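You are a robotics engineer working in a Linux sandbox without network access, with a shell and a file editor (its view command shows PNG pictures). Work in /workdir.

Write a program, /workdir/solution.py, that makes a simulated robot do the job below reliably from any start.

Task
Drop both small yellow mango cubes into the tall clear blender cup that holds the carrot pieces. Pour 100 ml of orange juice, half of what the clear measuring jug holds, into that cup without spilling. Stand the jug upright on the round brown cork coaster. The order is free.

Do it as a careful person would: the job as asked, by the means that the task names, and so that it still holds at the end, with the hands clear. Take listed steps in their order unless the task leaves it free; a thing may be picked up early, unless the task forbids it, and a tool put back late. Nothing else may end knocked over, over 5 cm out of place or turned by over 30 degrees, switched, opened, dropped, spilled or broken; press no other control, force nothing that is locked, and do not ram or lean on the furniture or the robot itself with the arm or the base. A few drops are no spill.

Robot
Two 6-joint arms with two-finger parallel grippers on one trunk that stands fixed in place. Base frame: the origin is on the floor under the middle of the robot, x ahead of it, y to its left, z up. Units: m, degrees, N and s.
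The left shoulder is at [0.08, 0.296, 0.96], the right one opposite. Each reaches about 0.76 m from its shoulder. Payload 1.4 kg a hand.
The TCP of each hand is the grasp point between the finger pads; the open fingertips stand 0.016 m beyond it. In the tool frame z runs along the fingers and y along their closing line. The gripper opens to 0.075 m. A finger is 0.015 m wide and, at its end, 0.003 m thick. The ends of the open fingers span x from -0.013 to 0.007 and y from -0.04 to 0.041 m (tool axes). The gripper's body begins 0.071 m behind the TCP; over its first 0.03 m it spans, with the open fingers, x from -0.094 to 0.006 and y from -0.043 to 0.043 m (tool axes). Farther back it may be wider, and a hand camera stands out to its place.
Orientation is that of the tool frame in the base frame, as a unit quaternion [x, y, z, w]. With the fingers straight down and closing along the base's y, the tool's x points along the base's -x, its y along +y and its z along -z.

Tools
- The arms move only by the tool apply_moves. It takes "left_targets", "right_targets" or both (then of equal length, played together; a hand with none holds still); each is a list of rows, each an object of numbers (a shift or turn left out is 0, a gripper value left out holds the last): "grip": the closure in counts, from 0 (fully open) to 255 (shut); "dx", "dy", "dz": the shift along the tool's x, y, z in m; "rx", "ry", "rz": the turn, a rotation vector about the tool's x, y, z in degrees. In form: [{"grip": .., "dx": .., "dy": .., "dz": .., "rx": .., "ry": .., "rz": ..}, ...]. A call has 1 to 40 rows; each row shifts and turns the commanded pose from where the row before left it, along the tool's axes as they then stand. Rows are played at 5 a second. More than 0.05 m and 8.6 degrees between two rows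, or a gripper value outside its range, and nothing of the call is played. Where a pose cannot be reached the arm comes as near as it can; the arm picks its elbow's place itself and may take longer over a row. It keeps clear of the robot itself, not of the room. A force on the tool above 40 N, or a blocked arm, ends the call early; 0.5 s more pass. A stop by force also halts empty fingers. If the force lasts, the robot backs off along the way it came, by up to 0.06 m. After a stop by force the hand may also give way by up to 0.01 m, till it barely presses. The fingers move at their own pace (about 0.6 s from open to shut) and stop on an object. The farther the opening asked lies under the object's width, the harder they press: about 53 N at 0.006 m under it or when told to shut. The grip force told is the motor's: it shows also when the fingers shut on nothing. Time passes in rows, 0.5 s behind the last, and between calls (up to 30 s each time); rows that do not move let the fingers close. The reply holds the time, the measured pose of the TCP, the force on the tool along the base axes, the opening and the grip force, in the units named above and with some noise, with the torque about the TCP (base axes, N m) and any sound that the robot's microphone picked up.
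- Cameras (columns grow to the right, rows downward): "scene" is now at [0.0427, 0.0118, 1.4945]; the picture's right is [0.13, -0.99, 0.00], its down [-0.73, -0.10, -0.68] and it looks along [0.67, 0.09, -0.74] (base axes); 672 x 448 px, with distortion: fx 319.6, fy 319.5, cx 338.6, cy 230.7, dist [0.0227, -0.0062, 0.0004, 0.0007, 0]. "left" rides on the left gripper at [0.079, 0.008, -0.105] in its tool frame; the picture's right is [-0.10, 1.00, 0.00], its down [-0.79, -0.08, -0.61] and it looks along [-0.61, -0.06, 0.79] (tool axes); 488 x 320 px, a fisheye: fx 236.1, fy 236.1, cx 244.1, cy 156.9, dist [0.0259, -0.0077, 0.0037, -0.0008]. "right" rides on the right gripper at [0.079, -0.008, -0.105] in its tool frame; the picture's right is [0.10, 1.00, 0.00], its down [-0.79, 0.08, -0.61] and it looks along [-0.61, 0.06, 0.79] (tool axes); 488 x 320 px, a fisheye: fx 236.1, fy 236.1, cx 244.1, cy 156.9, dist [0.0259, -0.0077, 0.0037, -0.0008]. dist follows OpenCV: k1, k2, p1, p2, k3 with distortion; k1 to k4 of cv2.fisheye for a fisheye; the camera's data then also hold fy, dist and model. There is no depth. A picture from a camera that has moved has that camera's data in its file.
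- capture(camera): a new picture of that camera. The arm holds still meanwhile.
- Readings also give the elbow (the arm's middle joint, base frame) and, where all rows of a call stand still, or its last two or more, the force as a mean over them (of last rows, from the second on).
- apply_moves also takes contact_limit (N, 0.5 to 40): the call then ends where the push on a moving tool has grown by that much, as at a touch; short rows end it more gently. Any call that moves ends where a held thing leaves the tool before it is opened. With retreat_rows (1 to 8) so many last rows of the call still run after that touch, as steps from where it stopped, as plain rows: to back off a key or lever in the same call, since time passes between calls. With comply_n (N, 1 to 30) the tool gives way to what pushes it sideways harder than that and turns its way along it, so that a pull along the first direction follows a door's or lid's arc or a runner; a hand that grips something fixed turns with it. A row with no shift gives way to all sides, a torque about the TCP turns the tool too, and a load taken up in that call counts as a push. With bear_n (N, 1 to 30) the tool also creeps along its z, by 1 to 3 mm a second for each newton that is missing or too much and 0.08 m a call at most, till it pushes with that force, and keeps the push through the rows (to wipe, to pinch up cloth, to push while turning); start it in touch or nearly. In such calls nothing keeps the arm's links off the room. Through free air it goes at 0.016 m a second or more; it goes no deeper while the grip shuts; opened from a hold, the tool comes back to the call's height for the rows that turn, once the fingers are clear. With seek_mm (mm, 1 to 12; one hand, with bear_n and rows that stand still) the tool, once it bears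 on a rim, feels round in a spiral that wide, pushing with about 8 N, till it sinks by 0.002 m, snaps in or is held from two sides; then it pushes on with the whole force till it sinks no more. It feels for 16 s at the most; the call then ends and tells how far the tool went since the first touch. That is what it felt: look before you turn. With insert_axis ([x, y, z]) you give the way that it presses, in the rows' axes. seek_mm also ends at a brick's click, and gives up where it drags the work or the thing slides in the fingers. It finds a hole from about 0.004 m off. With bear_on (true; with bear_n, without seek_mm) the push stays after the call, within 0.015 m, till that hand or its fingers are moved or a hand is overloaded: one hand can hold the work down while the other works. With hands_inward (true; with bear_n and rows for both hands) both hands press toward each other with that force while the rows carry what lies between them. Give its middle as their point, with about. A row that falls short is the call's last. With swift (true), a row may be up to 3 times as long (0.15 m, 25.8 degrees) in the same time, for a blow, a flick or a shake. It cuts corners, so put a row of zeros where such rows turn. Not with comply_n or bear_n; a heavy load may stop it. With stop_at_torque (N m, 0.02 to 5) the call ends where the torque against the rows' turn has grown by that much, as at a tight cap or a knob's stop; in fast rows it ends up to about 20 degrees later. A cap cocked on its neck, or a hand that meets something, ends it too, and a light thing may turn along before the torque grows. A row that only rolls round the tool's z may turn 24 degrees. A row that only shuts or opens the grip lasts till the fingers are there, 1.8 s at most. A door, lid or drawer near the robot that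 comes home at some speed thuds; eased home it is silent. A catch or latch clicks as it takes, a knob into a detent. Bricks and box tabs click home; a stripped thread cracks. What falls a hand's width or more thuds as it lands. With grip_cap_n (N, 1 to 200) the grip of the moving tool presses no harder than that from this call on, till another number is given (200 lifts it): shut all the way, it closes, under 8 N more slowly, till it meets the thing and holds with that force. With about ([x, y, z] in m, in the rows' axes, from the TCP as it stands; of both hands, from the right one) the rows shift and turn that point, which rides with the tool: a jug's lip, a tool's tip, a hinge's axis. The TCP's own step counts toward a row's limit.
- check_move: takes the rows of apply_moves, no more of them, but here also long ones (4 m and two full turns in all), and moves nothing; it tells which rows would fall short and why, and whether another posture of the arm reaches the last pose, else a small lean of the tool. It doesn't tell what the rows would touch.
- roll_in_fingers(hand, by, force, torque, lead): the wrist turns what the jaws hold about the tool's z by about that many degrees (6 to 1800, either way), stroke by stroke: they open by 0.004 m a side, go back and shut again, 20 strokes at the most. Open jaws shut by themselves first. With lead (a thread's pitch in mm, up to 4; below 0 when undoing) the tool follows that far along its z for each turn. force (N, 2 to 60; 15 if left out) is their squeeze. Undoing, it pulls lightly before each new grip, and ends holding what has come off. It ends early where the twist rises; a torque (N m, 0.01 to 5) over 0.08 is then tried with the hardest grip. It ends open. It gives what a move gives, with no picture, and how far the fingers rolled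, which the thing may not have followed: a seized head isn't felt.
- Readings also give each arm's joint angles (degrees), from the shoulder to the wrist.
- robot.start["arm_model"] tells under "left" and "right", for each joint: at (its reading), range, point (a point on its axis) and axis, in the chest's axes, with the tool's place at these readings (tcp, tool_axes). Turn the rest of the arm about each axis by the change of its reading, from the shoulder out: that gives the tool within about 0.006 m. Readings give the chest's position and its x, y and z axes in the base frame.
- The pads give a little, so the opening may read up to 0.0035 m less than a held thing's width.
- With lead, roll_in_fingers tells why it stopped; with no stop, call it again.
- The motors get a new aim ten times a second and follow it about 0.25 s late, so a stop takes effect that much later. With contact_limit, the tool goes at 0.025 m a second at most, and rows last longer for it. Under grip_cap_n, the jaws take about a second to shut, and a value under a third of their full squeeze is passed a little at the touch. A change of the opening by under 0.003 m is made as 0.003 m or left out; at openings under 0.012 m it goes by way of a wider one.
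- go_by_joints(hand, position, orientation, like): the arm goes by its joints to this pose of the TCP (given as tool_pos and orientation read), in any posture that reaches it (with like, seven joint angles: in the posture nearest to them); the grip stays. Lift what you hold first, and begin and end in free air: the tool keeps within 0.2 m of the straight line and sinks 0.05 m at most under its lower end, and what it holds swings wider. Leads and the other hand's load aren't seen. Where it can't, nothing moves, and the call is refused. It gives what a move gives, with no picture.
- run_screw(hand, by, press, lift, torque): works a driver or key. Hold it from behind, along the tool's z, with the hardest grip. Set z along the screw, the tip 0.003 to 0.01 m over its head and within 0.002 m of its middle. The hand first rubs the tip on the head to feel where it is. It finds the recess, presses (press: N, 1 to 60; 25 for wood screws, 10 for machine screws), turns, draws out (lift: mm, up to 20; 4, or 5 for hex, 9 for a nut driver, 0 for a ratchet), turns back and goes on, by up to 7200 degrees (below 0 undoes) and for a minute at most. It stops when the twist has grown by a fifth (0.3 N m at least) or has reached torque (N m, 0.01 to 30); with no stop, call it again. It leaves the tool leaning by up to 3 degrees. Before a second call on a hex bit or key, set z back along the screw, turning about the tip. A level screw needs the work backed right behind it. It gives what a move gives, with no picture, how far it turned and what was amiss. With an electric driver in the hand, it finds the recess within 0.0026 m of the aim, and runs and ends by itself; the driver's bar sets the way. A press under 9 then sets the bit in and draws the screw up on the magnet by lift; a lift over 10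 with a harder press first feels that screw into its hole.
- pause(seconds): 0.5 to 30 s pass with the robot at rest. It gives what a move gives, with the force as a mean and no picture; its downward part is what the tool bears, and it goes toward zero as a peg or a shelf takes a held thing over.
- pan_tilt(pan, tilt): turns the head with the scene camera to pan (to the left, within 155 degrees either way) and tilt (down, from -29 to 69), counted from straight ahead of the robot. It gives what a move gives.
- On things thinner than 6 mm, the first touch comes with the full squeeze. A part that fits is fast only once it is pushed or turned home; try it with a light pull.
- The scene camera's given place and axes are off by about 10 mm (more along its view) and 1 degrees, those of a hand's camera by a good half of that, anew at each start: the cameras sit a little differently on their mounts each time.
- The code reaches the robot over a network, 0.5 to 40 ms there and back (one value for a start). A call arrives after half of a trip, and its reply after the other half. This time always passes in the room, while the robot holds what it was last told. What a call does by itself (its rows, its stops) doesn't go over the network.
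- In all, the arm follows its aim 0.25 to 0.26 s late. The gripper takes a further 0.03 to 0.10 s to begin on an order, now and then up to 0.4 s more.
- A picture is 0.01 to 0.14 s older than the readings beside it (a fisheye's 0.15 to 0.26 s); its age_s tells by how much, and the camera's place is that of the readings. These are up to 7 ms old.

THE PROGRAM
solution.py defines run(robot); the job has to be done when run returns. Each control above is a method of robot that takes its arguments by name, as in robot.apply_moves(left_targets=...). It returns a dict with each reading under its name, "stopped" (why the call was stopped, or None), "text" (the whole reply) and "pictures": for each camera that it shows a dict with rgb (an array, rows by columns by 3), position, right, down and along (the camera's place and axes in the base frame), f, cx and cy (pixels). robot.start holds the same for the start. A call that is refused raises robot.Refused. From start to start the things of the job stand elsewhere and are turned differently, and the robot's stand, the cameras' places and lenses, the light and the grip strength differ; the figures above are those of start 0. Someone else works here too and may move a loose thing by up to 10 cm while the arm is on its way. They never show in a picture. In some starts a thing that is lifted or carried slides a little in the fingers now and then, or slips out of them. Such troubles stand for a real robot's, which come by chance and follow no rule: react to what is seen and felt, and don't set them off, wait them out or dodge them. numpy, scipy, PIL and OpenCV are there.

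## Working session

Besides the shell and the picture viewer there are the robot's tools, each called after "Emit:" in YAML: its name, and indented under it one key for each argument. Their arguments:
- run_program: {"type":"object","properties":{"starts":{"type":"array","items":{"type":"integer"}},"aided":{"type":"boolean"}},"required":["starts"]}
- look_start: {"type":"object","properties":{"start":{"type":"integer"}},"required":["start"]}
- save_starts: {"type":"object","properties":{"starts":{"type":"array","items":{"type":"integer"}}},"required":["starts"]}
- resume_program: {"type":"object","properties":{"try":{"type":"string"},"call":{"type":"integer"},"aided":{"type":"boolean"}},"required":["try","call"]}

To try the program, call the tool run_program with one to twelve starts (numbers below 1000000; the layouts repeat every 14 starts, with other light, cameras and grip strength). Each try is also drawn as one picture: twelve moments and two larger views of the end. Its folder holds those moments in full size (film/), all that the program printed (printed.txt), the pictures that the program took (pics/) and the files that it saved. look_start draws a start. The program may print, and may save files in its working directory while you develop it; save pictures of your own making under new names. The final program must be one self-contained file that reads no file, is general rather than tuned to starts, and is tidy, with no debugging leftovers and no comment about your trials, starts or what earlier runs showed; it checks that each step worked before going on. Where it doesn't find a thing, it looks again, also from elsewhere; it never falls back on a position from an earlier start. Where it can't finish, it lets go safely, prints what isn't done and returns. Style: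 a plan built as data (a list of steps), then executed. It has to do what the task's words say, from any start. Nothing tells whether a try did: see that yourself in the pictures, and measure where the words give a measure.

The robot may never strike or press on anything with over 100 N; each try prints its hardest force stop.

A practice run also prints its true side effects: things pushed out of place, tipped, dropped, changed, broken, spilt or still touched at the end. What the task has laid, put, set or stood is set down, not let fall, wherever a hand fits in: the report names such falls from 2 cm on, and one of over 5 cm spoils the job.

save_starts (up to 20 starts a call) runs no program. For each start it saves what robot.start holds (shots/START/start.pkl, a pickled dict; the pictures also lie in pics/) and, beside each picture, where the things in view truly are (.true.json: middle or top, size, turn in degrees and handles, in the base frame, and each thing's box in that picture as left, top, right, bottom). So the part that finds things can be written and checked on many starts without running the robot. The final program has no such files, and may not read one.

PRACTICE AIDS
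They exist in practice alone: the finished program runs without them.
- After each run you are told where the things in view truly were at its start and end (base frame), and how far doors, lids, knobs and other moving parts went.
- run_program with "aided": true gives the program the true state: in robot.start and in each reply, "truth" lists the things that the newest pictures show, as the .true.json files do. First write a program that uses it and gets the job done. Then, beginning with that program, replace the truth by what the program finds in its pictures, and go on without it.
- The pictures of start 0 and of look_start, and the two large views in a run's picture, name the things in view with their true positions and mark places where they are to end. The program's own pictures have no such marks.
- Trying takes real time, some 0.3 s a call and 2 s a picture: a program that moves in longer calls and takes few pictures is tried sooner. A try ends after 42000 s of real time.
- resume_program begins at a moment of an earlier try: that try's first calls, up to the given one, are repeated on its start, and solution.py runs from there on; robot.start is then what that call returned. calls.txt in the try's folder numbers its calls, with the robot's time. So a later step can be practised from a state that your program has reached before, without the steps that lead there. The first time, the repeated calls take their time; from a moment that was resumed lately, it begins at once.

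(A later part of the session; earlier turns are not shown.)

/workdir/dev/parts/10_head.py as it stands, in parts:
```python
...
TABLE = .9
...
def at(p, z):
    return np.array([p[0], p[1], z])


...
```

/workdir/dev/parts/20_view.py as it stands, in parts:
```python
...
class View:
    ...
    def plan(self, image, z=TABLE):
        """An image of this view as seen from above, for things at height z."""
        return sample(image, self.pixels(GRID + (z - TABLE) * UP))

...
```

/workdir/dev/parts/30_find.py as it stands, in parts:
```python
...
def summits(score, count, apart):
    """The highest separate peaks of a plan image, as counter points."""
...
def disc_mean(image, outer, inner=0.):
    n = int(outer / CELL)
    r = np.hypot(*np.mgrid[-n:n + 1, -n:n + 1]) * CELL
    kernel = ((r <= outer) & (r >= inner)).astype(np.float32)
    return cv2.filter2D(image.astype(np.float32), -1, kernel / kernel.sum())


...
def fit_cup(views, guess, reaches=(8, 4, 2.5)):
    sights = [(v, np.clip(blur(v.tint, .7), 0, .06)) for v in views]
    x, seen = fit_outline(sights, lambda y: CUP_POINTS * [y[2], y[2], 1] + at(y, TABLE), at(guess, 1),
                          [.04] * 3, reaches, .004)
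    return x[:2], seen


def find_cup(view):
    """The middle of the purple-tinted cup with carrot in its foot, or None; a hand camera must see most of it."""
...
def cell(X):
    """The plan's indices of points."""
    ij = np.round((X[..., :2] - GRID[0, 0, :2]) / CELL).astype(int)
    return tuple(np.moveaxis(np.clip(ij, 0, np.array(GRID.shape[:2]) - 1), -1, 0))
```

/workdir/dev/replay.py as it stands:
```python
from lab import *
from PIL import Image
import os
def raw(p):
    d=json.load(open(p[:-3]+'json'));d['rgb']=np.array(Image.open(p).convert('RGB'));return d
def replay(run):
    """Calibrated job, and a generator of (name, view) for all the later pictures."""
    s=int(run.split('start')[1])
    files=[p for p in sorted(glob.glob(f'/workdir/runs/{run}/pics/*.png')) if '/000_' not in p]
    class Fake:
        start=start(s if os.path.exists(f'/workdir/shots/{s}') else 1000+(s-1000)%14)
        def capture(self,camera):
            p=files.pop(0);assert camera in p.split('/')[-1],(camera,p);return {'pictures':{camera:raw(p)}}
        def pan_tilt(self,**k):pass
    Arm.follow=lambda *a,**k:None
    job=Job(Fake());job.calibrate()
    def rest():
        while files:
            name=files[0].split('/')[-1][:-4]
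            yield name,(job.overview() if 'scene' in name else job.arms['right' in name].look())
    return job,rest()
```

Emit:
run_program:
  starts: [79,81,82,85,75,76]

```text
start 79: the program crashed; ended at 361 s after 222 calls; force stops 0; side effects: none; picture: runs/086_start79/film.png
truly, at the start (base frame, m): mango piece middle [0.623, -0.106, 0.933], turned -149.0 degrees; blender cup middle [0.53, -0.001, 0.995], turned -90.0 degrees; mango piece middle [0.63, -0.307, 0.932], turned 130.0 degrees; measuring jug middle [0.554, 0.173, 0.972], turned 39.0 degrees; coaster middle [0.407, -0.174, 0.903], turned -161.0 degrees; top island utensil unit drawer middle [0.552, 0.33, 0.78], slid to 0.0 (shut 0.0, open 0.475); carrot piece middle [0.521, 0.004, 0.938], turned -39.0 degrees; carrot piece middle [0.548, 0.01, 0.964], turned 22.0 degrees; carrot piece middle [0.523, -0.007, 0.961], turned -5.0 degrees; carrot piece middle [0.523, -0.014, 0.985], turned 64.0 degrees; carrot piece middle [0.522, -0.001, 0.915], turned 5.0 degrees; carrot piece middle [0.544, 0.003, 0.914], turned 5.0 degrees; carrot piece middle [0.542, -0.016, 0.941], turned 12.0 degrees; mango middle [0.729, 0.352, 0.926], turned -21.0 degrees
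truly, at the end (base frame, m): blender cup middle [0.53, -0.001, 0.995], turned -90.0 degrees; measuring jug middle [0.422, -0.177, 0.978], turned -10.0 degrees; coaster middle [0.407, -0.174, 0.903], turned -161.0 degrees
truly, parts that move: top island utensil unit drawer slides from 0 (shut) to 475 (open) mm: 0 at the start, 0 to 0 on the way, 0 at the end; peeler swivel turns from -30 (shut) to 30 (open) degrees: 18.7 at the start, 18.7 to 18.7 on the way, 18.7 at the end
[9 s] stale cube by [ 23. -34.]
Trying to drop both mango cubes into the blender cup: the mango cube is not where it seemed to be.
[108 s] stale cup by [-48.  12.]
Trying to drop both mango cubes into the blender cup: the blender cup seems to have moved.
[148 s] stale jug by [ 71. -29.]
Trying to pour 100 ml of juice into the blender cup: the jug is no longer where it was.
[197 s] stale cup by [ 31. -14.]
Trying to pour 100 ml of juice into the blender cup: the blender cup seems to have moved.
Cubes dropped: 2. Juice poured, as seen in the jug: 102 ml.
Traceback (most recent call last):
  File "solution.py", line 1725, in run
    raise SystemError('test only')
SystemError: test only

start 81: the program crashed; ended at 640 s after 401 calls; force stops 0; side effects: none; picture: runs/086_start81/film.png
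truly, at the start (base frame, m): mango piece middle [0.594, -0.187, 0.933], turned 10.0 degrees; blender cup middle [0.53, -0.001, 0.995], turned -90.0 degrees; mango piece middle [0.657, -0.282, 0.932], turned -167.0 degrees; measuring jug middle [0.418, 0.196, 0.972], turned 142.0 degrees; coaster middle [0.499, -0.257, 0.903], turned 80.0 degrees; top island utensil unit drawer middle [0.552, 0.33, 0.78], slid to 0.0 (shut 0.0, open 0.475); carrot piece middle [0.521, 0.004, 0.938], turned -39.0 degrees; carrot piece middle [0.548, 0.01, 0.964], turned 22.0 degrees; carrot piece middle [0.523, -0.007, 0.961], turned -5.0 degrees; carrot piece middle [0.523, -0.014, 0.985], turned 64.0 degrees; carrot piece middle [0.522, -0.001, 0.915], turned 5.0 degrees; carrot piece middle [0.544, 0.003, 0.914], turned 5.0 degrees; carrot piece middle [0.542, -0.016, 0.941], turned 12.0 degrees; mango middle [0.729, 0.352, 0.926], turned -21.0 degrees
truly, at the end (base frame, m): blender cup middle [0.53, -0.001, 0.995], turned -90.0 degrees; measuring jug middle [0.513, -0.243, 0.978], turned 68.0 degrees; coaster middle [0.499, -0.257, 0.903], turned 80.0 degrees
truly, parts that move: top island utensil unit drawer slides from 0 (shut) to 475 (open) mm: 0 at the start, 0 to 0 on the way, 0 at the end; peeler swivel turns from -30 (shut) to 30 (open) degrees: 18.7 at the start, 18.7 to 18.7 on the way, 18.7 at the end; second island utensil unit drawer slides from 0 (shut) to 475 (open) mm: 0 at the start, 0 to 0 on the way, 0 at the end
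[9 s] stale cube by [ 0. 17.]
Trying to drop both mango cubes into the blender cup: the fingers did not get the mango cube.
Trying to drop both mango cubes into the blender cup: the mango cube is not where it seemed to be.
Trying to drop both mango cubes into the blender cup: the mango cube is not where it seemed to be.
[177 s] stale cup by [ 17. -10.]
[208 s] stale jug by [17. 61.]
Trying to pour 100 ml of juice into the blender cup: the jug is no longer where it was.
[263 s] stale cup by [ 14. -55.]
Trying to pour 100 ml of juice into the blender cup: the blender cup does not show where it was.
Trying to pour 100 ml of juice into the blender cup: the blender cup is not to be seen.
Trying to pour 100 ml of juice into the blender cup: the blender cup does not show where it was.
Trying to pour 100 ml of juice into the blender cup: the blender cup does not show where it was.
Cubes dropped: 2. Juice poured, as seen in the jug: 98 ml.
Traceback (most recent call last):
  File "solution.py", line 1725, in run
    raise SystemError('test only')
SystemError: test only

start 82: the program crashed; ended at 427 s after 264 calls; force stops 0; side effects: none; picture: runs/086_start82/film.png
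truly, at the start (base frame, m): mango piece middle [0.644, -0.175, 0.933], turned 59.0 degrees; blender cup middle [0.58, 0.049, 0.995], turned -90.0 degrees; mango piece middle [0.717, -0.244, 0.932], turned 142.0 degrees; measuring jug middle [0.618, 0.231, 0.972], turned 108.0 degrees; coaster middle [0.428, 0.021, 0.903], turned 15.0 degrees; top island utensil unit drawer middle [0.602, 0.38, 0.78], slid to 0.0 (shut 0.0, open 0.475); carrot piece middle [0.571, 0.054, 0.938], turned -39.0 degrees; carrot piece middle [0.572, 0.049, 0.915], turned 5.0 degrees; carrot piece middle [0.573, 0.043, 0.961], turned -5.0 degrees; carrot piece middle [0.594, 0.053, 0.914], turned 5.0 degrees; right island crockery cupboard door middle [0.404, -0.319, 0.511], turned to 0.0 degrees (shut 0.0, open 108.0); carrot piece middle [0.598, 0.06, 0.964], turned 22.0 degrees; carrot piece middle [0.573, 0.036, 0.985], turned 64.0 degrees; second island utensil unit drawer middle [0.602, 0.38, 0.636], slid to 0.0 (shut 0.0, open 0.475); carrot piece middle [0.592, 0.034, 0.941], turned 12.0 degrees
truly, at the end (base frame, m): blender cup middle [0.58, 0.049, 0.995], turned -90.0 degrees; measuring jug middle [0.427, 0.007, 0.978], turned -101.0 degrees; coaster middle [0.428, 0.021, 0.903], turned 15.0 degrees
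truly, parts that move: top island utensil unit drawer slides from 0 (shut) to 475 (open) mm: 0 at the start, 0 to 0 on the way, 0 at the end; right island crockery cupboard door turns from 0 (shut) to 108 (open) degrees: 0 at the start, 0 to 0 on the way, 0 at the end; second island utensil unit drawer slides from 0 (shut) to 475 (open) mm: 0 at the start, 0 to 0 on the way, 0 at the end
[10 s] stale cube by [-46.  69.]
Trying to drop both mango cubes into the blender cup: the mango cube is not where it seemed to be.
[107 s] stale cup by [-34. -85.]
Trying to drop both mango cubes into the blender cup: the blender cup seems to have moved.
[149 s] stale jug by [-24. -43.]
Trying to pour 100 ml of juice into the blender cup: the jug is no longer where it was.
[261 s] stale cup by [  6. -96.]
Trying to pour 100 ml of juice into the blender cup: the blender cup seems to have moved.
Cubes dropped: 2. Juice poured, as seen in the jug: 96 ml.
Traceback (most recent call last):
  File "solution.py", line 1725, in run
    raise SystemError('test only')
SystemError: test only

start 85: the program crashed; ended at 382 s after 239 calls; force stops 0; side effects: none; picture: runs/086_start85/film.png
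truly, at the start (base frame, m): mango piece middle [0.606, -0.175, 0.933], turned 140.0 degrees; blender cup middle [0.53, -0.051, 0.995], turned -90.0 degrees; mango piece middle [0.655, -0.339, 0.932], turned 11.0 degrees; measuring jug middle [0.523, 0.139, 0.972], turned -130.0 degrees; coaster middle [0.412, -0.193, 0.903], turned 45.0 degrees; top island utensil unit drawer middle [0.552, 0.28, 0.78], slid to 0.0 (shut 0.0, open 0.475); carrot piece middle [0.521, -0.046, 0.938], turned -39.0 degrees; carrot piece middle [0.523, -0.057, 0.961], turned -5.0 degrees; carrot piece middle [0.548, -0.04, 0.964], turned 22.0 degrees; carrot piece middle [0.523, -0.064, 0.985], turned 64.0 degrees; carrot piece middle [0.522, -0.051, 0.915], turned 5.0 degrees; carrot piece middle [0.542, -0.066, 0.941], turned 12.0 degrees; mango middle [0.729, 0.302, 0.926], turned -21.0 degrees
truly, at the end (base frame, m): blender cup middle [0.53, -0.051, 0.995], turned -90.0 degrees; measuring jug middle [0.398, -0.209, 0.978], turned -128.0 degrees; coaster middle [0.412, -0.193, 0.903], turned 45.0 degrees
truly, parts that move: top island utensil unit drawer slides from 0 (shut) to 475 (open) mm: 0 at the start, 0 to 0 on the way, 0 at the end
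[9 s] stale cube by [ 72. -52.]
Trying to drop both mango cubes into the blender cup: the mango cube is not where it seemed to be.
[114 s] stale cup by [ 38. -43.]
Trying to drop both mango cubes into the blender cup: the blender cup seems to have moved.
[153 s] stale jug by [59. 60.]
Trying to pour 100 ml of juice into the blender cup: the jug is no longer where it was.
[208 s] stale cup by [ 16. -65.]
Trying to pour 100 ml of juice into the blender cup: the blender cup seems to have moved.
Cubes dropped: 2. Juice poured, as seen in the jug: 106 ml.
Traceback (most recent call last):
  File "solution.py", line 1725, in run
    raise SystemError('test only')
SystemError: test only

start 75: the program crashed; ended at 401 s after 257 calls; force stops 0; side effects: none; picture: runs/086_start75/film.png
truly, at the start (base frame, m): mango piece middle [0.641, -0.088, 0.933], turned 91.0 degrees; blender cup middle [0.58, 0.049, 0.995], turned -90.0 degrees; mango piece middle [0.643, -0.229, 0.932], turned 65.0 degrees; measuring jug middle [0.522, 0.27, 0.972], turned 25.0 degrees; coaster middle [0.476, -0.132, 0.903], turned 34.0 degrees; top island utensil unit drawer middle [0.602, 0.38, 0.78], slid to 0.0 (shut 0.0, open 0.475); right island crockery cupboard door middle [0.404, -0.319, 0.511], turned to 0.0 degrees (shut 0.0, open 108.0); second island utensil unit drawer middle [0.602, 0.38, 0.636], slid to 0.0 (shut 0.0, open 0.475); carrot piece middle [0.571, 0.054, 0.938], turned -39.0 degrees; carrot piece middle [0.572, 0.049, 0.915], turned 5.0 degrees; carrot piece middle [0.594, 0.053, 0.914], turned 5.0 degrees; carrot piece middle [0.573, 0.043, 0.961], turned -5.0 degrees; carrot piece middle [0.573, 0.036, 0.985], turned 64.0 degrees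; carrot piece middle [0.598, 0.06, 0.964], turned 22.0 degrees; carrot piece middle [0.592, 0.034, 0.941], turned 12.0 degrees
truly, at the end (base frame, m): blender cup middle [0.58, 0.049, 0.995], turned -90.0 degrees; measuring jug middle [0.466, -0.15, 0.978], turned -116.0 degrees; coaster middle [0.476, -0.132, 0.903], turned 34.0 degrees
truly, parts that move: top island utensil unit drawer slides from 0 (shut) to 475 (open) mm: 0 at the start, 0 to 0 on the way, 0 at the end; right island crockery cupboard door turns from 0 (shut) to 108 (open) degrees: 0 at the start, 0 to 0 on the way, 0 at the end; second island utensil unit drawer slides from 0 (shut) to 475 (open) mm: 0 at the start, 0 to 0 on the way, 0 at the end
[10 s] stale cube by [47. 77.]
Trying to drop both mango cubes into the blender cup: the mango cube is not where it seemed to be.
[105 s] stale cup by [-42.  31.]
Trying to drop both mango cubes into the blender cup: the blender cup seems to have moved.
[145 s] stale jug by [-25. -37.]
Trying to pour 100 ml of juice into the blender cup: the jug is no longer where it was.
[241 s] stale cup by [ 15. -91.]
Trying to pour 100 ml of juice into the blender cup: the blender cup seems to have moved.
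Cubes dropped: 2. Juice poured, as seen in the jug: 94 ml.
Traceback (most recent call last):
  File "solution.py", line 1725, in run
    raise SystemError('test only')
SystemError: test only

start 76: the program crashed; ended at 408 s after 256 calls; force stops 0; side effects: none; picture: runs/086_start76/film.png
truly, at the start (base frame, m): mango piece middle [0.612, -0.049, 0.933], turned 147.0 degrees; blender cup middle [0.53, 0.099, 0.995], turned -90.0 degrees; mango piece middle [0.684, -0.195, 0.932], turned 35.0 degrees; measuring jug middle [0.542, 0.299, 0.972], turned 62.0 degrees; coaster middle [0.416, 0.085, 0.903], turned -9.0 degrees; carrot piece middle [0.521, 0.104, 0.938], turned -39.0 degrees; carrot piece middle [0.523, 0.086, 0.985], turned 64.0 degrees; carrot piece middle [0.523, 0.093, 0.961], turned -5.0 degrees; carrot piece middle [0.548, 0.11, 0.964], turned 22.0 degrees; carrot piece middle [0.522, 0.099, 0.915], turned 5.0 degrees; carrot piece middle [0.544, 0.103, 0.914], turned 5.0 degrees; carrot piece middle [0.542, 0.084, 0.941], turned 12.0 degrees; top island utensil unit drawer middle [0.552, 0.43, 0.78], slid to 0.0 (shut 0.0, open 0.475)
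truly, at the end (base frame, m): blender cup middle [0.53, 0.099, 0.995], turned -90.0 degrees; mango piece middle [0.531, 0.118, 0.983], turned 45.0 degrees; measuring jug middle [0.419, 0.07, 0.978], turned -83.0 degrees; coaster middle [0.416, 0.085, 0.903], turned -9.0 degrees
truly, parts that move: top island utensil unit drawer slides from 0 (shut) to 475 (open) mm: 0 at the start, 0 to 0 on the way, 0 at the end; second island utensil unit drawer slides from 0 (shut) to 475 (open) mm: 0 at the start, 0 to 0 on the way, 0 at the end
[9 s] stale cube by [-72. -52.]
Trying to drop both mango cubes into the blender cup: the mango cube is not where it seemed to be.
[107 s] stale cup by [  5. -55.]
Trying to drop both mango cubes into the blender cup: the blender cup seems to have moved.
[149 s] stale jug by [-57. -37.]
Trying to pour 100 ml of juice into the blender cup: the jug is no longer where it was.
[250 s] stale cup by [  5. -37.]
Trying to pour 100 ml of juice into the blender cup: the blender cup seems to have moved.
Cubes dropped: 2. Juice poured, as seen in the jug: 102 ml.
Traceback (most recent call last):
  File "solution.py", line 1725, in run
    raise SystemError('test only')
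SystemError: test only
```

```bash
cd /workdir/dev; cat parts/*.py > ../solution.py; md5sum ../solution.py old/solution_final_i.py
```

```text
8f7d7a328fe3dce711821d380561e472  ../solution.py
8f7d7a328fe3dce711821d380561e472  old/solution_final_i.py
```

```bash
cd /workdir/dev; cat > fa81.py <<'E'
from replay import *
job,rest=replay('086_start81')
cup=find_cup(job.map.view);print('cup',cup*1000)
def fits(view):
    purple = ((view.tint > .018) & (view.hidden == 0)).astype(np.float32)
    glass = purple * (view.warm < .2)
    carrot = ((view.tint > .05) & (view.warm > .4)).astype(np.float32)
    score = disc_mean(view.plan(carrot, TABLE + .04), .024) * disc_mean(view.plan(purple, TABLE + .01), .024)
    score *= disc_mean(view.plan(glass, TABLE + .15), .04)
    score *= 1 - disc_mean(view.plan(purple, TABLE + .01), .06, .04)
    return [fit_cup([view], p) for p in summits(score - .05, 3, .08)],score[cell(at(cup,0))]
ims=[];last=None
for name,v in rest:
    k=int(name[:3])
    if k>185:
        eye=v.T[:3,3];d=norm(cup-eye[:2])
        if v.fisheye and d<.2: continue
        place,seen=fit_cup([v],cup,(8,4,2.5) if v.fisheye else (3,2.5))
        F,sc=fits(v)
        print(name,'d %.2f off %s seen %.2f score %.2f'%(d,((place-cup)*1e3).round(),seen,sc),[(((x-cup)*1e3).round().tolist(),round(float(s),2)) for x,s in F])
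        if k>420: break
E
python3 fa81.py
```

```text
cup [529.6  -2.7]
186_left d 0.66 off [ 2. -6.] seen 0.36 score 0.00 []
196_scene d 0.47 off [ 5. -4.] seen 0.06 score 0.00 [([232.0, 109.0], 0.14)]
197_left d 0.66 off [ 10. -16.] seen 0.45 score 0.00 []
200_scene d 0.47 off [0. 0.] seen 0.17 score 0.00 [([327.0, 73.0], 0.21)]
201_left d 0.66 off [-1. -4.] seen 0.41 score 0.06 [([38.0, -75.0], 0.35), ([55.0, -97.0], 0.33)]
206_scene d 0.47 off [ 2. -4.] seen 0.21 score 0.00 []
207_left d 0.41 off [ 5. -8.] seen 0.20 score 0.08 [([-4.0, -4.0], 0.2), ([111.0, -80.0], 0.19), ([208.0, -64.0], 0.17)]
225_scene d 0.47 off [ 0. -4.] seen 0.26 score 0.20 [([13.0, -13.0], 0.26), ([215.0, 90.0], 0.17)]
226_scene d 0.47 off [ 1. -4.] seen 0.24 score 0.21 [([13.0, -13.0], 0.25), ([216.0, 90.0], 0.21), ([41.0, -17.0], 0.25)]
227_left d 0.65 off [ -6. -13.] seen 0.51 score 0.23 [([-6.0, -12.0], 0.5), ([-6.0, -13.0], 0.5), ([66.0, -119.0], 0.41)]
229_left d 0.45 off [  2. -17.] seen 0.29 score 0.20 [([31.0, -67.0], 0.33), ([2.0, -17.0], 0.29), ([112.0, -177.0], 0.35)]
231_right d 0.64 off [ 3. -7.] seen 0.49 score 0.19 [([3.0, -8.0], 0.5), ([3.0, -7.0], 0.51), ([49.0, 65.0], 0.36)]
233_right d 0.44 off [ 3. -4.] seen 0.53 score 0.20 [([3.0, -3.0], 0.53), ([4.0, -3.0], 0.47)]
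236_scene d 0.49 off [ 2. -6.] seen 0.25 score 0.21 [([3.0, -7.0], 0.28), ([215.0, 88.0], 0.12)]
239_scene d 0.49 off [ 1. -4.] seen 0.24 score 0.19 [([2.0, -5.0], 0.23)]
241_scene d 0.47 off [ 1. -4.] seen 0.25 score 0.19 [([7.0, -6.0], 0.25), ([215.0, 90.0], 0.19)]
242_scene d 0.47 off [ 1. -4.] seen 0.24 score 0.20 [([8.0, -6.0], 0.23), ([215.0, 90.0], 0.2)]
243_left d 0.65 off [ -4. -15.] seen 0.49 score 0.25 [([-3.0, -15.0], 0.46), ([-2.0, -16.0], 0.44), ([72.0, -129.0], 0.38)]
245_left d 0.45 off [ -2. -15.] seen 0.29 score 0.19 [([22.0, -56.0], 0.36), ([-1.0, -15.0], 0.25), ([64.0, -113.0], 0.42)]
247_right d 0.64 off [ 4. -7.] seen 0.53 score 0.16 [([4.0, -7.0], 0.51), ([28.0, 22.0], 0.65), ([48.0, 63.0], 0.33)]
248_scene d 0.47 off [ 1. -6.] seen 0.26 score 0.20 [([6.0, -6.0], 0.23), ([215.0, 90.0], 0.19)]
250_left d 0.27 off [ 7. -5.] seen 0.31 score 0.06 [([57.0, -55.0], 0.17), ([252.0, -102.0], 0.15), ([98.0, -81.0], 0.17)]
252_left d 0.32 off [  0. -14.] seen 0.30 score 0.01 [([27.0, -104.0], 0.33), ([-1.0, -11.0], 0.35)]
259_scene d 0.47 off [-1. -0.] seen 0.20 score 0.00 [([341.0, 77.0], 0.24)]
260_left d 0.66 off [-1. -9.] seen 0.36 score 0.25 [([-7.0, -12.0], 0.4), ([-5.0, -13.0], 0.4), ([103.0, -173.0], 0.45)]
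271_scene d 0.47 off [ 1. -2.] seen 0.12 score 0.00 [([324.0, 71.0], 0.25)]
272_left d 0.66 off [-2. -4.] seen 0.47 score 0.17 [([30.0, -61.0], 0.41), ([-2.0, -15.0], 0.42), ([46.0, -82.0], 0.41)]
275_scene d 0.47 off [1. 0.] seen 0.11 score 0.00 []
276_left d 0.66 off [ 26. -39.] seen 0.42 score -0.00 []
281_scene d 0.47 off [ 2. -3.] seen 0.17 score 0.01 []
282_left d 0.38 off [-2.  7.] seen 0.28 score 0.09 [([39.0, -90.0], 0.36), ([59.0, -159.0], 0.31), ([69.0, -195.0], 0.35)]
286_right d 0.23 off [-10.   6.] seen 0.04 score 0.00 [([203.0, -25.0], 0.12), ([265.0, -98.0], 0.19)]
291_right d 0.24 off [3. 2.] seen 0.06 score 0.00 [([126.0, -17.0], 0.06), ([244.0, -92.0], 0.14)]
302_scene d 0.47 off [ 3. -5.] seen 0.28 score 0.27 [([14.0, -8.0], 0.34), ([212.0, 90.0], 0.15), ([47.0, -17.0], 0.2)]
303_scene d 0.47 off [ 1. -5.] seen 0.33 score 0.28 [([3.0, -8.0], 0.21), ([213.0, 90.0], 0.15)]
304_left d 0.65 off [  7. -14.] seen 0.62 score 0.37 [([7.0, -14.0], 0.64), ([134.0, -202.0], 0.46), ([8.0, -14.0], 0.62)]
305_scene d 0.47 off [ 3. -5.] seen 0.29 score 0.27 [([17.0, -11.0], 0.38), ([213.0, 91.0], 0.16), ([62.0, -18.0], 0.23)]
307_left d 0.37 off [ 3. -7.] seen 0.30 score 0.32 [([2.0, -7.0], 0.28), ([72.0, -55.0], 0.21), ([22.0, -21.0], 0.34)]
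309_left d 0.40 off [  6. -12.] seen 0.38 score -0.00 []
314_right d 0.25 off [-19.   1.] seen 0.05 score 0.00 [([165.0, -45.0], 0.07), ([260.0, -105.0], 0.16)]
315_scene d 0.47 off [11. -9.] seen 0.33 score 0.00 [([69.0, -17.0], 0.21), ([212.0, 91.0], 0.17)]
316_left d 0.66 off [ 11. -16.] seen 0.39 score 0.00 []
319_right d 0.25 off [6. 2.] seen 0.04 score 0.00 [([7.0, 2.0], 0.05), ([194.0, -43.0], 0.06), ([236.0, -105.0], 0.1)]
323_right d 0.25 off [-11.   3.] seen 0.11 score 0.00 [([386.0, -129.0], 0.12), ([132.0, -18.0], 0.04), ([233.0, -78.0], 0.16)]
324_scene d 0.47 off [9. 0.] seen 0.38 score 0.00 [([62.0, -12.0], 0.21), ([213.0, 90.0], 0.14)]
325_left d 0.66 off [ 14. -16.] seen 0.28 score 0.00 []
328_scene d 0.47 off [ 7. -4.] seen 0.11 score -0.00 [([204.0, 62.0], 0.15), ([218.0, -32.0], 0.09)]
329_left d 0.66 off [ 0. -4.] seen 0.33 score -0.00 []
334_scene d 0.47 off [-2.  2.] seen 0.25 score 0.00 []
335_left d 0.46 off [-3.  2.] seen 0.78 score 0.08 [([154.0, -90.0], 0.34), ([232.0, -46.0], 0.14), ([126.0, -76.0], 0.33)]
342_right d 0.20 off [-0. -6.] seen 0.01 score -0.00 []
353_scene d 0.47 off [-0.  1.] seen 0.55 score 0.26 [([-0.0, 1.0], 0.55), ([210.0, 87.0], 0.15)]
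354_scene d 0.47 off [-1.  1.] seen 0.54 score 0.27 [([-1.0, 1.0], 0.57)]
356_left d 0.34 off [-0.  0.] seen 0.56 score 0.23 [([-0.0, 0.0], 0.56), ([31.0, -27.0], 0.31), ([14.0, -11.0], 0.38)]
358_left d 0.38 off [ 5. -7.] seen 0.30 score 0.00 []
362_right d 0.21 off [-0. -1.] seen 0.03 score 0.00 []
363_scene d 0.47 off [ 6. -4.] seen 0.17 score -0.00 [([221.0, 62.0], 0.14), ([147.0, -25.0], 0.14)]
364_left d 0.66 off [ 4. -7.] seen 0.41 score 0.00 []
368_right d 0.21 off [-1. -5.] seen 0.04 score 0.00 []
372_right d 0.21 off [-0. -3.] seen 0.06 score 0.00 [([222.0, 7.0], 0.05)]
373_scene d 0.47 off [ 7. -1.] seen 0.20 score 0.00 [([223.0, 89.0], 0.1), ([160.0, -29.0], 0.15)]
374_left d 0.66 off [-4.  3.] seen 0.23 score 0.00 []
377_scene d 0.47 off [ 3. -3.] seen 0.16 score 0.00 [([215.0, 93.0], 0.14), ([174.0, -37.0], 0.09)]
378_left d 0.66 off [ 4. -8.] seen 0.31 score 0.00 []
383_scene d 0.47 off [-1.  2.] seen 0.14 score 0.00 [([340.0, 76.0], 0.21)]
384_left d 0.47 off [-4.  3.] seen 0.80 score 0.08 [([174.0, -106.0], 0.33), ([229.0, -36.0], 0.19), ([-4.0, 3.0], 0.8)]
393_scene d 0.47 off [-1.  1.] seen 0.47 score 0.23 [([-2.0, -9.0], 0.42)]
394_left d 0.47 off [-3.  3.] seen 0.79 score 0.08 [([154.0, -93.0], 0.34), ([137.0, -84.0], 0.34), ([-3.0, 3.0], 0.78)]
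400_left d 0.47 off [-3.  2.] seen 0.78 score 0.10 [([157.0, -95.0], 0.34), ([14.0, -7.0], 0.56), ([-3.0, 2.0], 0.78)]
402_left d 0.47 off [-3.  2.] seen 0.79 score 0.09 [([154.0, -93.0], 0.38), ([141.0, -87.0], 0.34), ([-3.0, 2.0], 0.79)]
406_left d 0.47 off [-4.  3.] seen 0.80 score 0.12 [([151.0, -92.0], 0.39), ([138.0, -85.0], 0.36), ([-4.0, 3.0], 0.81)]
408_left d 0.47 off [-4.  3.] seen 0.78 score 0.12 [([209.0, -130.0], 0.31), ([-4.0, 3.0], 0.78), ([137.0, -84.0], 0.31)]
411_left d 0.47 off [-4.  4.] seen 0.76 score 0.12 [([147.0, -89.0], 0.31), ([-4.0, 4.0], 0.78), ([-4.0, 3.0], 0.76)]
413_left d 0.47 off [-3.  3.] seen 0.75 score 0.10 [([218.0, -135.0], 0.29), ([-3.0, 3.0], 0.75), ([112.0, -71.0], 0.4)]
416_left d 0.47 off [-3.  3.] seen 0.72 score 0.04 [([122.0, -76.0], 0.4), ([121.0, -75.0], 0.4), ([122.0, -76.0], 0.4)]
418_left d 0.47 off [-5.  3.] seen 0.69 score 0.05 [([118.0, -74.0], 0.4), ([-3.0, 3.0], 0.72), ([117.0, -74.0], 0.4)]
422_scene d 0.47 off [-4.  1.] seen 0.53 score 0.30 [([-4.0, 1.0], 0.53)]
```

View /workdir/runs/086_start81/film.png

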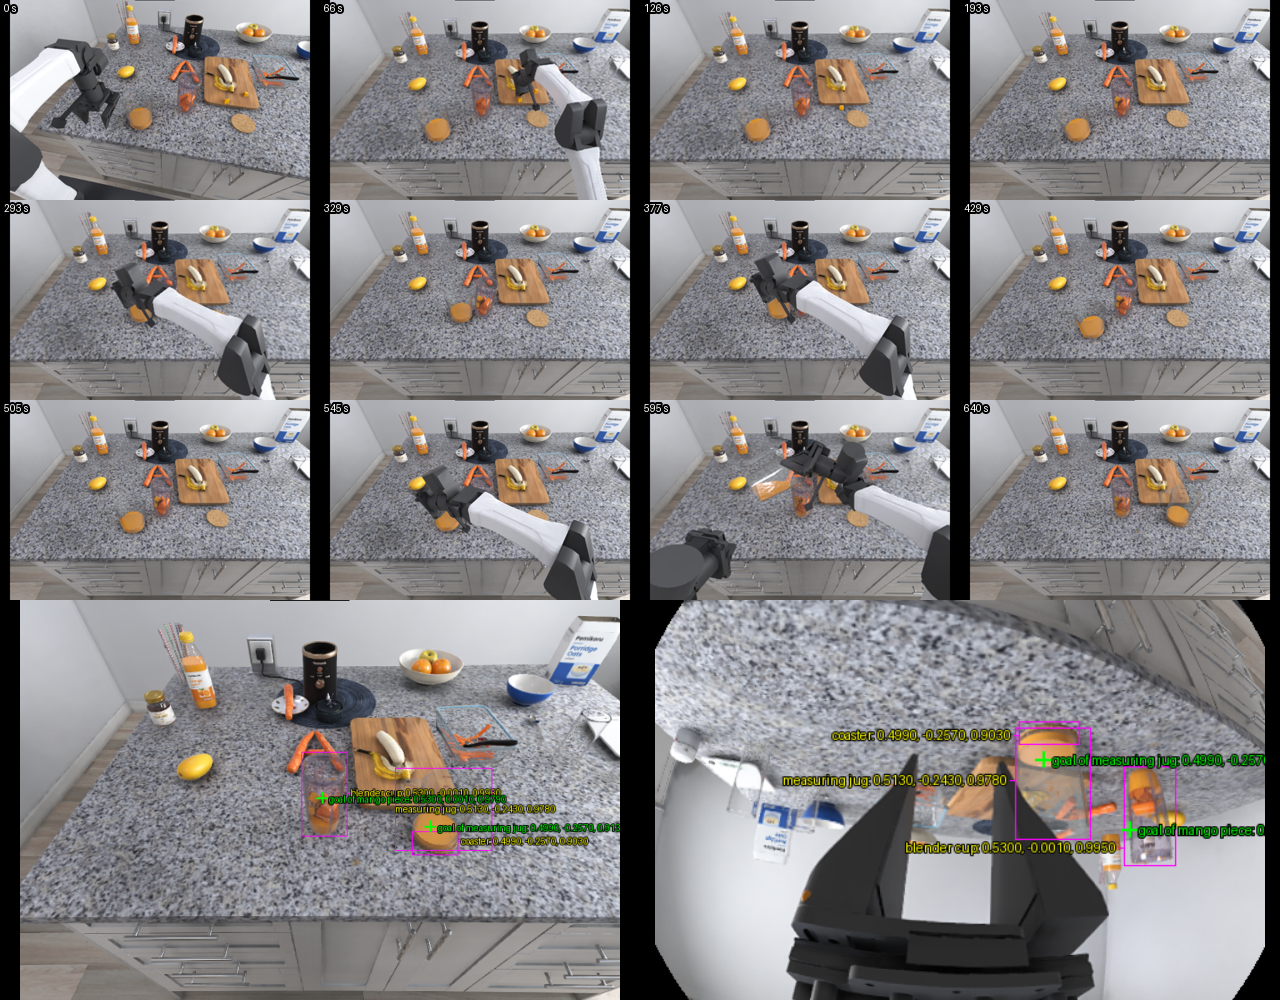

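```bash
cd /workdir; md5sum solution.py dev/old/solution_final_i.py; grep -n -i -E "test only|SystemError|open\(|pickle|truth" solution.py; python3 -c "
import random,glob
used={int(d.split('start')[1]) for d in glob.glob('/workdir/runs/*_start*')}
random.seed(23)
out=[]
for k in range(14):
    while True:
        s=random.randrange(2000,999999)
        if s%14==k and s not in used: out.append(s);break
print(out)"
```

```text
8f7d7a328fe3dce711821d380561e472  solution.py
8f7d7a328fe3dce711821d380561e472  dev/old/solution_final_i.py
[479136, 173531, 189212, 987759, 389610, 238593, 234996, 99323, 40790, 576907, 585364, 556665, 174942, 586151]
```

Emit:
run_program:
  starts: [479136,173531,189212,987759,389610,238593,234996]

```text
start 479136: the program ran to its end; ended at 326 s after 208 calls; force stops 0; side effects: none; picture: runs/087_start479136/film.png
truly, at the start (base frame, m): mango piece middle [0.627, -0.159, 0.933], turned 178.0 degrees; blender cup middle [0.53, -0.001, 0.995], turned -90.0 degrees; mango piece middle [0.593, -0.296, 0.932], turned 89.0 degrees; measuring jug middle [0.436, 0.229, 0.972], turned 75.0 degrees; coaster middle [0.411, -0.034, 0.903], turned 107.0 degrees; top island utensil unit drawer middle [0.552, 0.33, 0.78], slid to 0.0 (shut 0.0, open 0.475)
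truly, at the end (base frame, m): mango piece middle [0.536, 0.024, 0.985], turned -136.0 degrees; blender cup middle [0.53, -0.001, 0.995], turned -90.0 degrees; measuring jug middle [0.414, -0.051, 0.978], turned -92.0 degrees; coaster middle [0.411, -0.034, 0.903], turned 107.0 degrees
truly, parts that move: top island utensil unit drawer slides from 0 (shut) to 475 (open) mm: 0 at the start, 0 to 0 on the way, 0 at the end; second island utensil unit drawer slides from 0 (shut) to 475 (open) mm: 0 at the start, 0 to 0 on the way, 0 at the end
Cubes dropped: 2. Juice poured, as seen in the jug: 104 ml.

start 173531: the program ran to its end; ended at 252 s after 165 calls; force stops 0; side effects: none; picture: runs/087_start173531/film.png
truly, at the start (base frame, m): mango piece middle [0.606, -0.175, 0.933], turned 140.0 degrees; blender cup middle [0.53, -0.051, 0.995], turned -90.0 degrees; mango piece middle [0.655, -0.339, 0.932], turned 11.0 degrees; measuring jug middle [0.523, 0.139, 0.972], turned -130.0 degrees; coaster middle [0.412, -0.193, 0.903], turned 45.0 degrees; top island utensil unit drawer middle [0.552, 0.28, 0.78], slid to 0.0 (shut 0.0, open 0.475); carrot piece middle [0.521, -0.046, 0.938], turned -39.0 degrees; carrot piece middle [0.548, -0.04, 0.964], turned 22.0 degrees; carrot piece middle [0.523, -0.057, 0.961], turned -5.0 degrees; carrot piece middle [0.523, -0.064, 0.985], turned 64.0 degrees; carrot piece middle [0.522, -0.051, 0.915], turned 5.0 degrees; mango middle [0.729, 0.302, 0.926], turned -21.0 degrees; carrot piece middle [0.542, -0.066, 0.941], turned 12.0 degrees
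truly, at the end (base frame, m): blender cup middle [0.53, -0.051, 0.995], turned -90.0 degrees; measuring jug middle [0.398, -0.209, 0.978], turned -124.0 degrees; coaster middle [0.412, -0.193, 0.903], turned 45.0 degrees
truly, parts that move: top island utensil unit drawer slides from 0 (shut) to 475 (open) mm: 0 at the start, 0 to 0 on the way, 0 at the end
Cubes dropped: 2. Juice poured, as seen in the jug: 99 ml.

start 189212: the program ran to its end; ended at 306 s after 201 calls; force stops 0; side effects: none; picture: runs/087_start189212/film.png
truly, at the start (base frame, m): mango piece middle [0.603, -0.109, 0.933], turned 162.0 degrees; blender cup middle [0.53, -0.001, 0.995], turned -90.0 degrees; mango piece middle [0.652, -0.312, 0.932], turned 12.0 degrees; measuring jug middle [0.511, 0.273, 0.972], turned 75.0 degrees; coaster middle [0.355, -0.218, 0.903], turned 92.0 degrees; top island utensil unit drawer middle [0.552, 0.33, 0.78], slid to 0.0 (shut 0.0, open 0.475); carrot piece middle [0.521, 0.004, 0.938], turned -39.0 degrees; carrot piece middle [0.548, 0.01, 0.964], turned 22.0 degrees; carrot piece middle [0.523, -0.007, 0.961], turned -5.0 degrees; carrot piece middle [0.523, -0.014, 0.985], turned 64.0 degrees; carrot piece middle [0.522, -0.001, 0.915], turned 5.0 degrees; carrot piece middle [0.544, 0.003, 0.914], turned 5.0 degrees; carrot piece middle [0.542, -0.016, 0.941], turned 12.0 degrees; mango middle [0.729, 0.352, 0.926], turned -21.0 degrees
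truly, at the end (base frame, m): blender cup middle [0.53, -0.001, 0.995], turned -90.0 degrees; measuring jug middle [0.361, -0.199, 0.978], turned 78.0 degrees; coaster middle [0.355, -0.218, 0.903], turned 92.0 degrees
truly, parts that move: top island utensil unit drawer slides from 0 (shut) to 475 (open) mm: 0 at the start, 0 to 0 on the way, 0 at the end; second island utensil unit drawer slides from 0 (shut) to 475 (open) mm: 0 at the start, 0 to 0 on the way, 0 at the end
Cubes dropped: 2. Juice poured, as seen in the jug: 97 ml.

start 987759: the program ran to its end; ended at 334 s after 212 calls; force stops 0; side effects: none; picture: runs/087_start987759/film.png
truly, at the start (base frame, m): mango piece middle [0.603, -0.217, 0.933], turned 136.0 degrees; blender cup middle [0.53, -0.051, 0.995], turned -90.0 degrees; mango piece middle [0.614, -0.34, 0.932], turned 119.0 degrees; measuring jug middle [0.428, 0.115, 0.972], turned -114.0 degrees; coaster middle [0.5, -0.231, 0.903], turned 102.0 degrees; top island utensil unit drawer middle [0.552, 0.28, 0.78], slid to 0.0 (shut 0.0, open 0.475); carrot piece middle [0.521, -0.046, 0.938], turned -39.0 degrees; carrot piece middle [0.548, -0.04, 0.964], turned 22.0 degrees; carrot piece middle [0.523, -0.057, 0.961], turned -5.0 degrees; carrot piece middle [0.523, -0.064, 0.985], turned 64.0 degrees; carrot piece middle [0.522, -0.051, 0.915], turned 5.0 degrees; mango middle [0.729, 0.302, 0.926], turned -21.0 degrees; carrot piece middle [0.544, -0.047, 0.914], turned 5.0 degrees; carrot piece middle [0.542, -0.066, 0.941], turned 12.0 degrees
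truly, at the end (base frame, m): blender cup middle [0.53, -0.051, 0.995], turned -90.0 degrees; measuring jug middle [0.493, -0.239, 0.978], turned -151.0 degrees; coaster middle [0.5, -0.231, 0.903], turned 102.0 degrees
truly, parts that move: top island utensil unit drawer slides from 0 (shut) to 475 (open) mm: 0 at the start, 0 to 0 on the way, 0 at the end
Cubes dropped: 2. Juice poured, as seen in the jug: 96 ml.

start 389610: the program ran to its end; ended at 488 s after 309 calls; force stops 0; side effects: none; picture: runs/087_start389610/film.png
truly, at the start (base frame, m): mango piece middle [0.615, -0.049, 0.933], turned -33.0 degrees; blender cup middle [0.53, 0.099, 0.995], turned -90.0 degrees; mango piece middle [0.685, -0.208, 0.932], turned -95.0 degrees; measuring jug middle [0.587, 0.267, 0.972], turned 89.0 degrees; coaster middle [0.453, -0.196, 0.903], turned -85.0 degrees; carrot piece middle [0.521, 0.104, 0.938], turned -39.0 degrees; carrot piece middle [0.523, 0.086, 0.985], turned 64.0 degrees; carrot piece middle [0.523, 0.093, 0.961], turned -5.0 degrees; carrot piece middle [0.548, 0.11, 0.964], turned 22.0 degrees; carrot piece middle [0.522, 0.099, 0.915], turned 5.0 degrees; carrot piece middle [0.544, 0.103, 0.914], turned 5.0 degrees; carrot piece middle [0.542, 0.084, 0.941], turned 12.0 degrees; top island utensil unit drawer middle [0.552, 0.43, 0.78], slid to 0.0 (shut 0.0, open 0.475)
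truly, at the end (base frame, m): blender cup middle [0.53, 0.099, 0.995], turned -90.0 degrees; measuring jug middle [0.458, -0.184, 0.978], turned 80.0 degrees; coaster middle [0.453, -0.197, 0.903], turned -85.0 degrees
truly, parts that move: top island utensil unit drawer slides from 0 (shut) to 475 (open) mm: 0 at the start, 0 to 0 on the way, 0 at the end; peeler swivel turns from -30 (shut) to 30 (open) degrees: 18.7 at the start, 18.7 to 18.7 on the way, 18.7 at the end
Trying to pour 100 ml of juice into the blender cup: stopped in row 7 (left hand): the held thing left the tool; the commanded pose is now the measured one.
Trying to pour 100 ml of juice into the blender cup: the jug cannot be tipped over the cup from this hold.
Trying to pour 100 ml of juice into the blender cup: the jug has slid down to the fingertips.
Cubes dropped: 2. Juice poured, as seen in the jug: 106 ml.

start 238593: the program ran to its end; ended at 479 s after 313 calls; force stops 0; side effects: jug tipped; coaster on the floor; spilled 198 ml or g; coaster was pushed out of place; something was spilt; picture: runs/087_start238593/film.png
truly, at the start (base frame, m): mango piece middle [0.641, -0.088, 0.933], turned 91.0 degrees; blender cup middle [0.58, 0.049, 0.995], turned -90.0 degrees; mango piece middle [0.643, -0.229, 0.932], turned 65.0 degrees; measuring jug middle [0.522, 0.27, 0.972], turned 25.0 degrees; coaster middle [0.476, -0.132, 0.903], turned 34.0 degrees; top island utensil unit drawer middle [0.602, 0.38, 0.78], slid to 0.0 (shut 0.0, open 0.475); right island crockery cupboard door middle [0.404, -0.319, 0.511], turned to 0.0 degrees (shut 0.0, open 108.0); second island utensil unit drawer middle [0.602, 0.38, 0.636], slid to 0.0 (shut 0.0,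 open 0.475); carrot piece middle [0.571, 0.054, 0.938], turned -39.0 degrees; carrot piece middle [0.572, 0.049, 0.915], turned 5.0 degrees; carrot piece middle [0.594, 0.053, 0.914], turned 5.0 degrees; carrot piece middle [0.573, 0.043, 0.961], turned -5.0 degrees; carrot piece middle [0.573, 0.036, 0.985], turned 64.0 degrees; carrot piece middle [0.598, 0.06, 0.964], turned 22.0 degrees; carrot piece middle [0.592, 0.034, 0.941], turned 12.0 degrees
truly, at the end (base frame, m): mango piece middle [0.588, 0.072, 0.982], turned -180.0 degrees; blender cup middle [0.58, 0.049, 0.995], turned -90.0 degrees; mango piece middle [0.569, 0.075, 0.964], turned 89.0 degrees; measuring jug middle [0.413, -0.05, 0.948], turned -140.0 degrees; coaster middle [0.258, -0.488, 0.003], turned 101.0 degrees
truly, parts that move: top island utensil unit drawer slides from 0 (shut) to 475 (open) mm: 0 at the start, 0 to 0 on the way, 0 at the end; right island crockery cupboard door turns from 0 (shut) to 108 (open) degrees: 0 at the start, 0 to 0 on the way, 0 at the end; second island utensil unit drawer slides from 0 (shut) to 475 (open) mm: 0 at the start, 0 to 0 on the way, 0 at the end
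Trying to drop both mango cubes into the blender cup: the fingers did not get the mango cube.
Trying to pour 100 ml of juice into the blender cup: the jug has slid down to the fingertips.
Trying to pour 100 ml of juice into the blender cup: stopped in row 5 (left hand): the held thing left the tool; the commanded pose is now the measured one.
Trying to pour 100 ml of juice into the blender cup: the jug is not to be seen.
Trying to pour 100 ml of juice into the blender cup: the jug is not to be seen.
Not done: pour 100 ml of juice into the blender cup.
Trying to stand the jug on the coaster: the jug is not to be seen.
Trying to stand the jug on the coaster: the jug is not to be seen.
Not done: stand the jug on the coaster.
Cubes dropped: 2. Juice poured, as seen in the jug: 0 ml.

start 234996: the program ran to its end; ended at 332 s after 221 calls; force stops 0; side effects: jug tipped; spilled 197 ml or g; something was spilt; picture: runs/087_start234996/film.png
truly, at the start (base frame, m): mango piece middle [0.612, -0.049, 0.933], turned 147.0 degrees; blender cup middle [0.53, 0.099, 0.995], turned -90.0 degrees; mango piece middle [0.684, -0.195, 0.932], turned 35.0 degrees; measuring jug middle [0.542, 0.299, 0.972], turned 62.0 degrees; coaster middle [0.416, 0.085, 0.903], turned -9.0 degrees; carrot piece middle [0.521, 0.104, 0.938], turned -39.0 degrees; carrot piece middle [0.523, 0.086, 0.985], turned 64.0 degrees; carrot piece middle [0.523, 0.093, 0.961], turned -5.0 degrees; carrot piece middle [0.548, 0.11, 0.964], turned 22.0 degrees; carrot piece middle [0.522, 0.099, 0.915], turned 5.0 degrees; carrot piece middle [0.544, 0.103, 0.914], turned 5.0 degrees; carrot piece middle [0.542, 0.084, 0.941], turned 12.0 degrees; top island utensil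 unit drawer middle [0.552, 0.43, 0.78], slid to 0.0 (shut 0.0, open 0.475)
truly, at the end (base frame, m): mango piece middle [0.523, 0.123, 0.968], turned 131.0 degrees; blender cup middle [0.53, 0.099, 0.995], turned -90.0 degrees; mango piece middle [0.54, 0.114, 0.986], turned 48.0 degrees; measuring jug middle [0.6, 0.387, 0.948], turned 14.0 degrees; coaster middle [0.416, 0.085, 0.903], turned -9.0 degrees
truly, parts that move: top island utensil unit drawer slides from 0 (shut) to 475 (open) mm: 0 at the start, 0 to 0 on the way, 0 at the end; second island utensil unit drawer slides from 0 (shut) to 475 (open) mm: 0 at the start, 0 to 0 on the way, 0 at the end
Trying to pour 100 ml of juice into the blender cup: stopped in row 8 (left hand): the held thing left the tool; the commanded pose is now the measured one.
Trying to pour 100 ml of juice into the blender cup: stopped in row 8 (left hand): the held thing left the tool; the commanded pose is now the measured one.
Trying to pour 100 ml of juice into the blender cup: the jug is not to be seen.
Trying to pour 100 ml of juice into the blender cup: the jug is not to be seen.
Not done: pour 100 ml of juice into the blender cup.
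Trying to stand the jug on the coaster: the jug is not to be seen.
Trying to stand the jug on the coaster: the jug is not to be seen.
Not done: stand the jug on the coaster.
Cubes dropped: 2. Juice poured, as seen in the jug: 0 ml.
```

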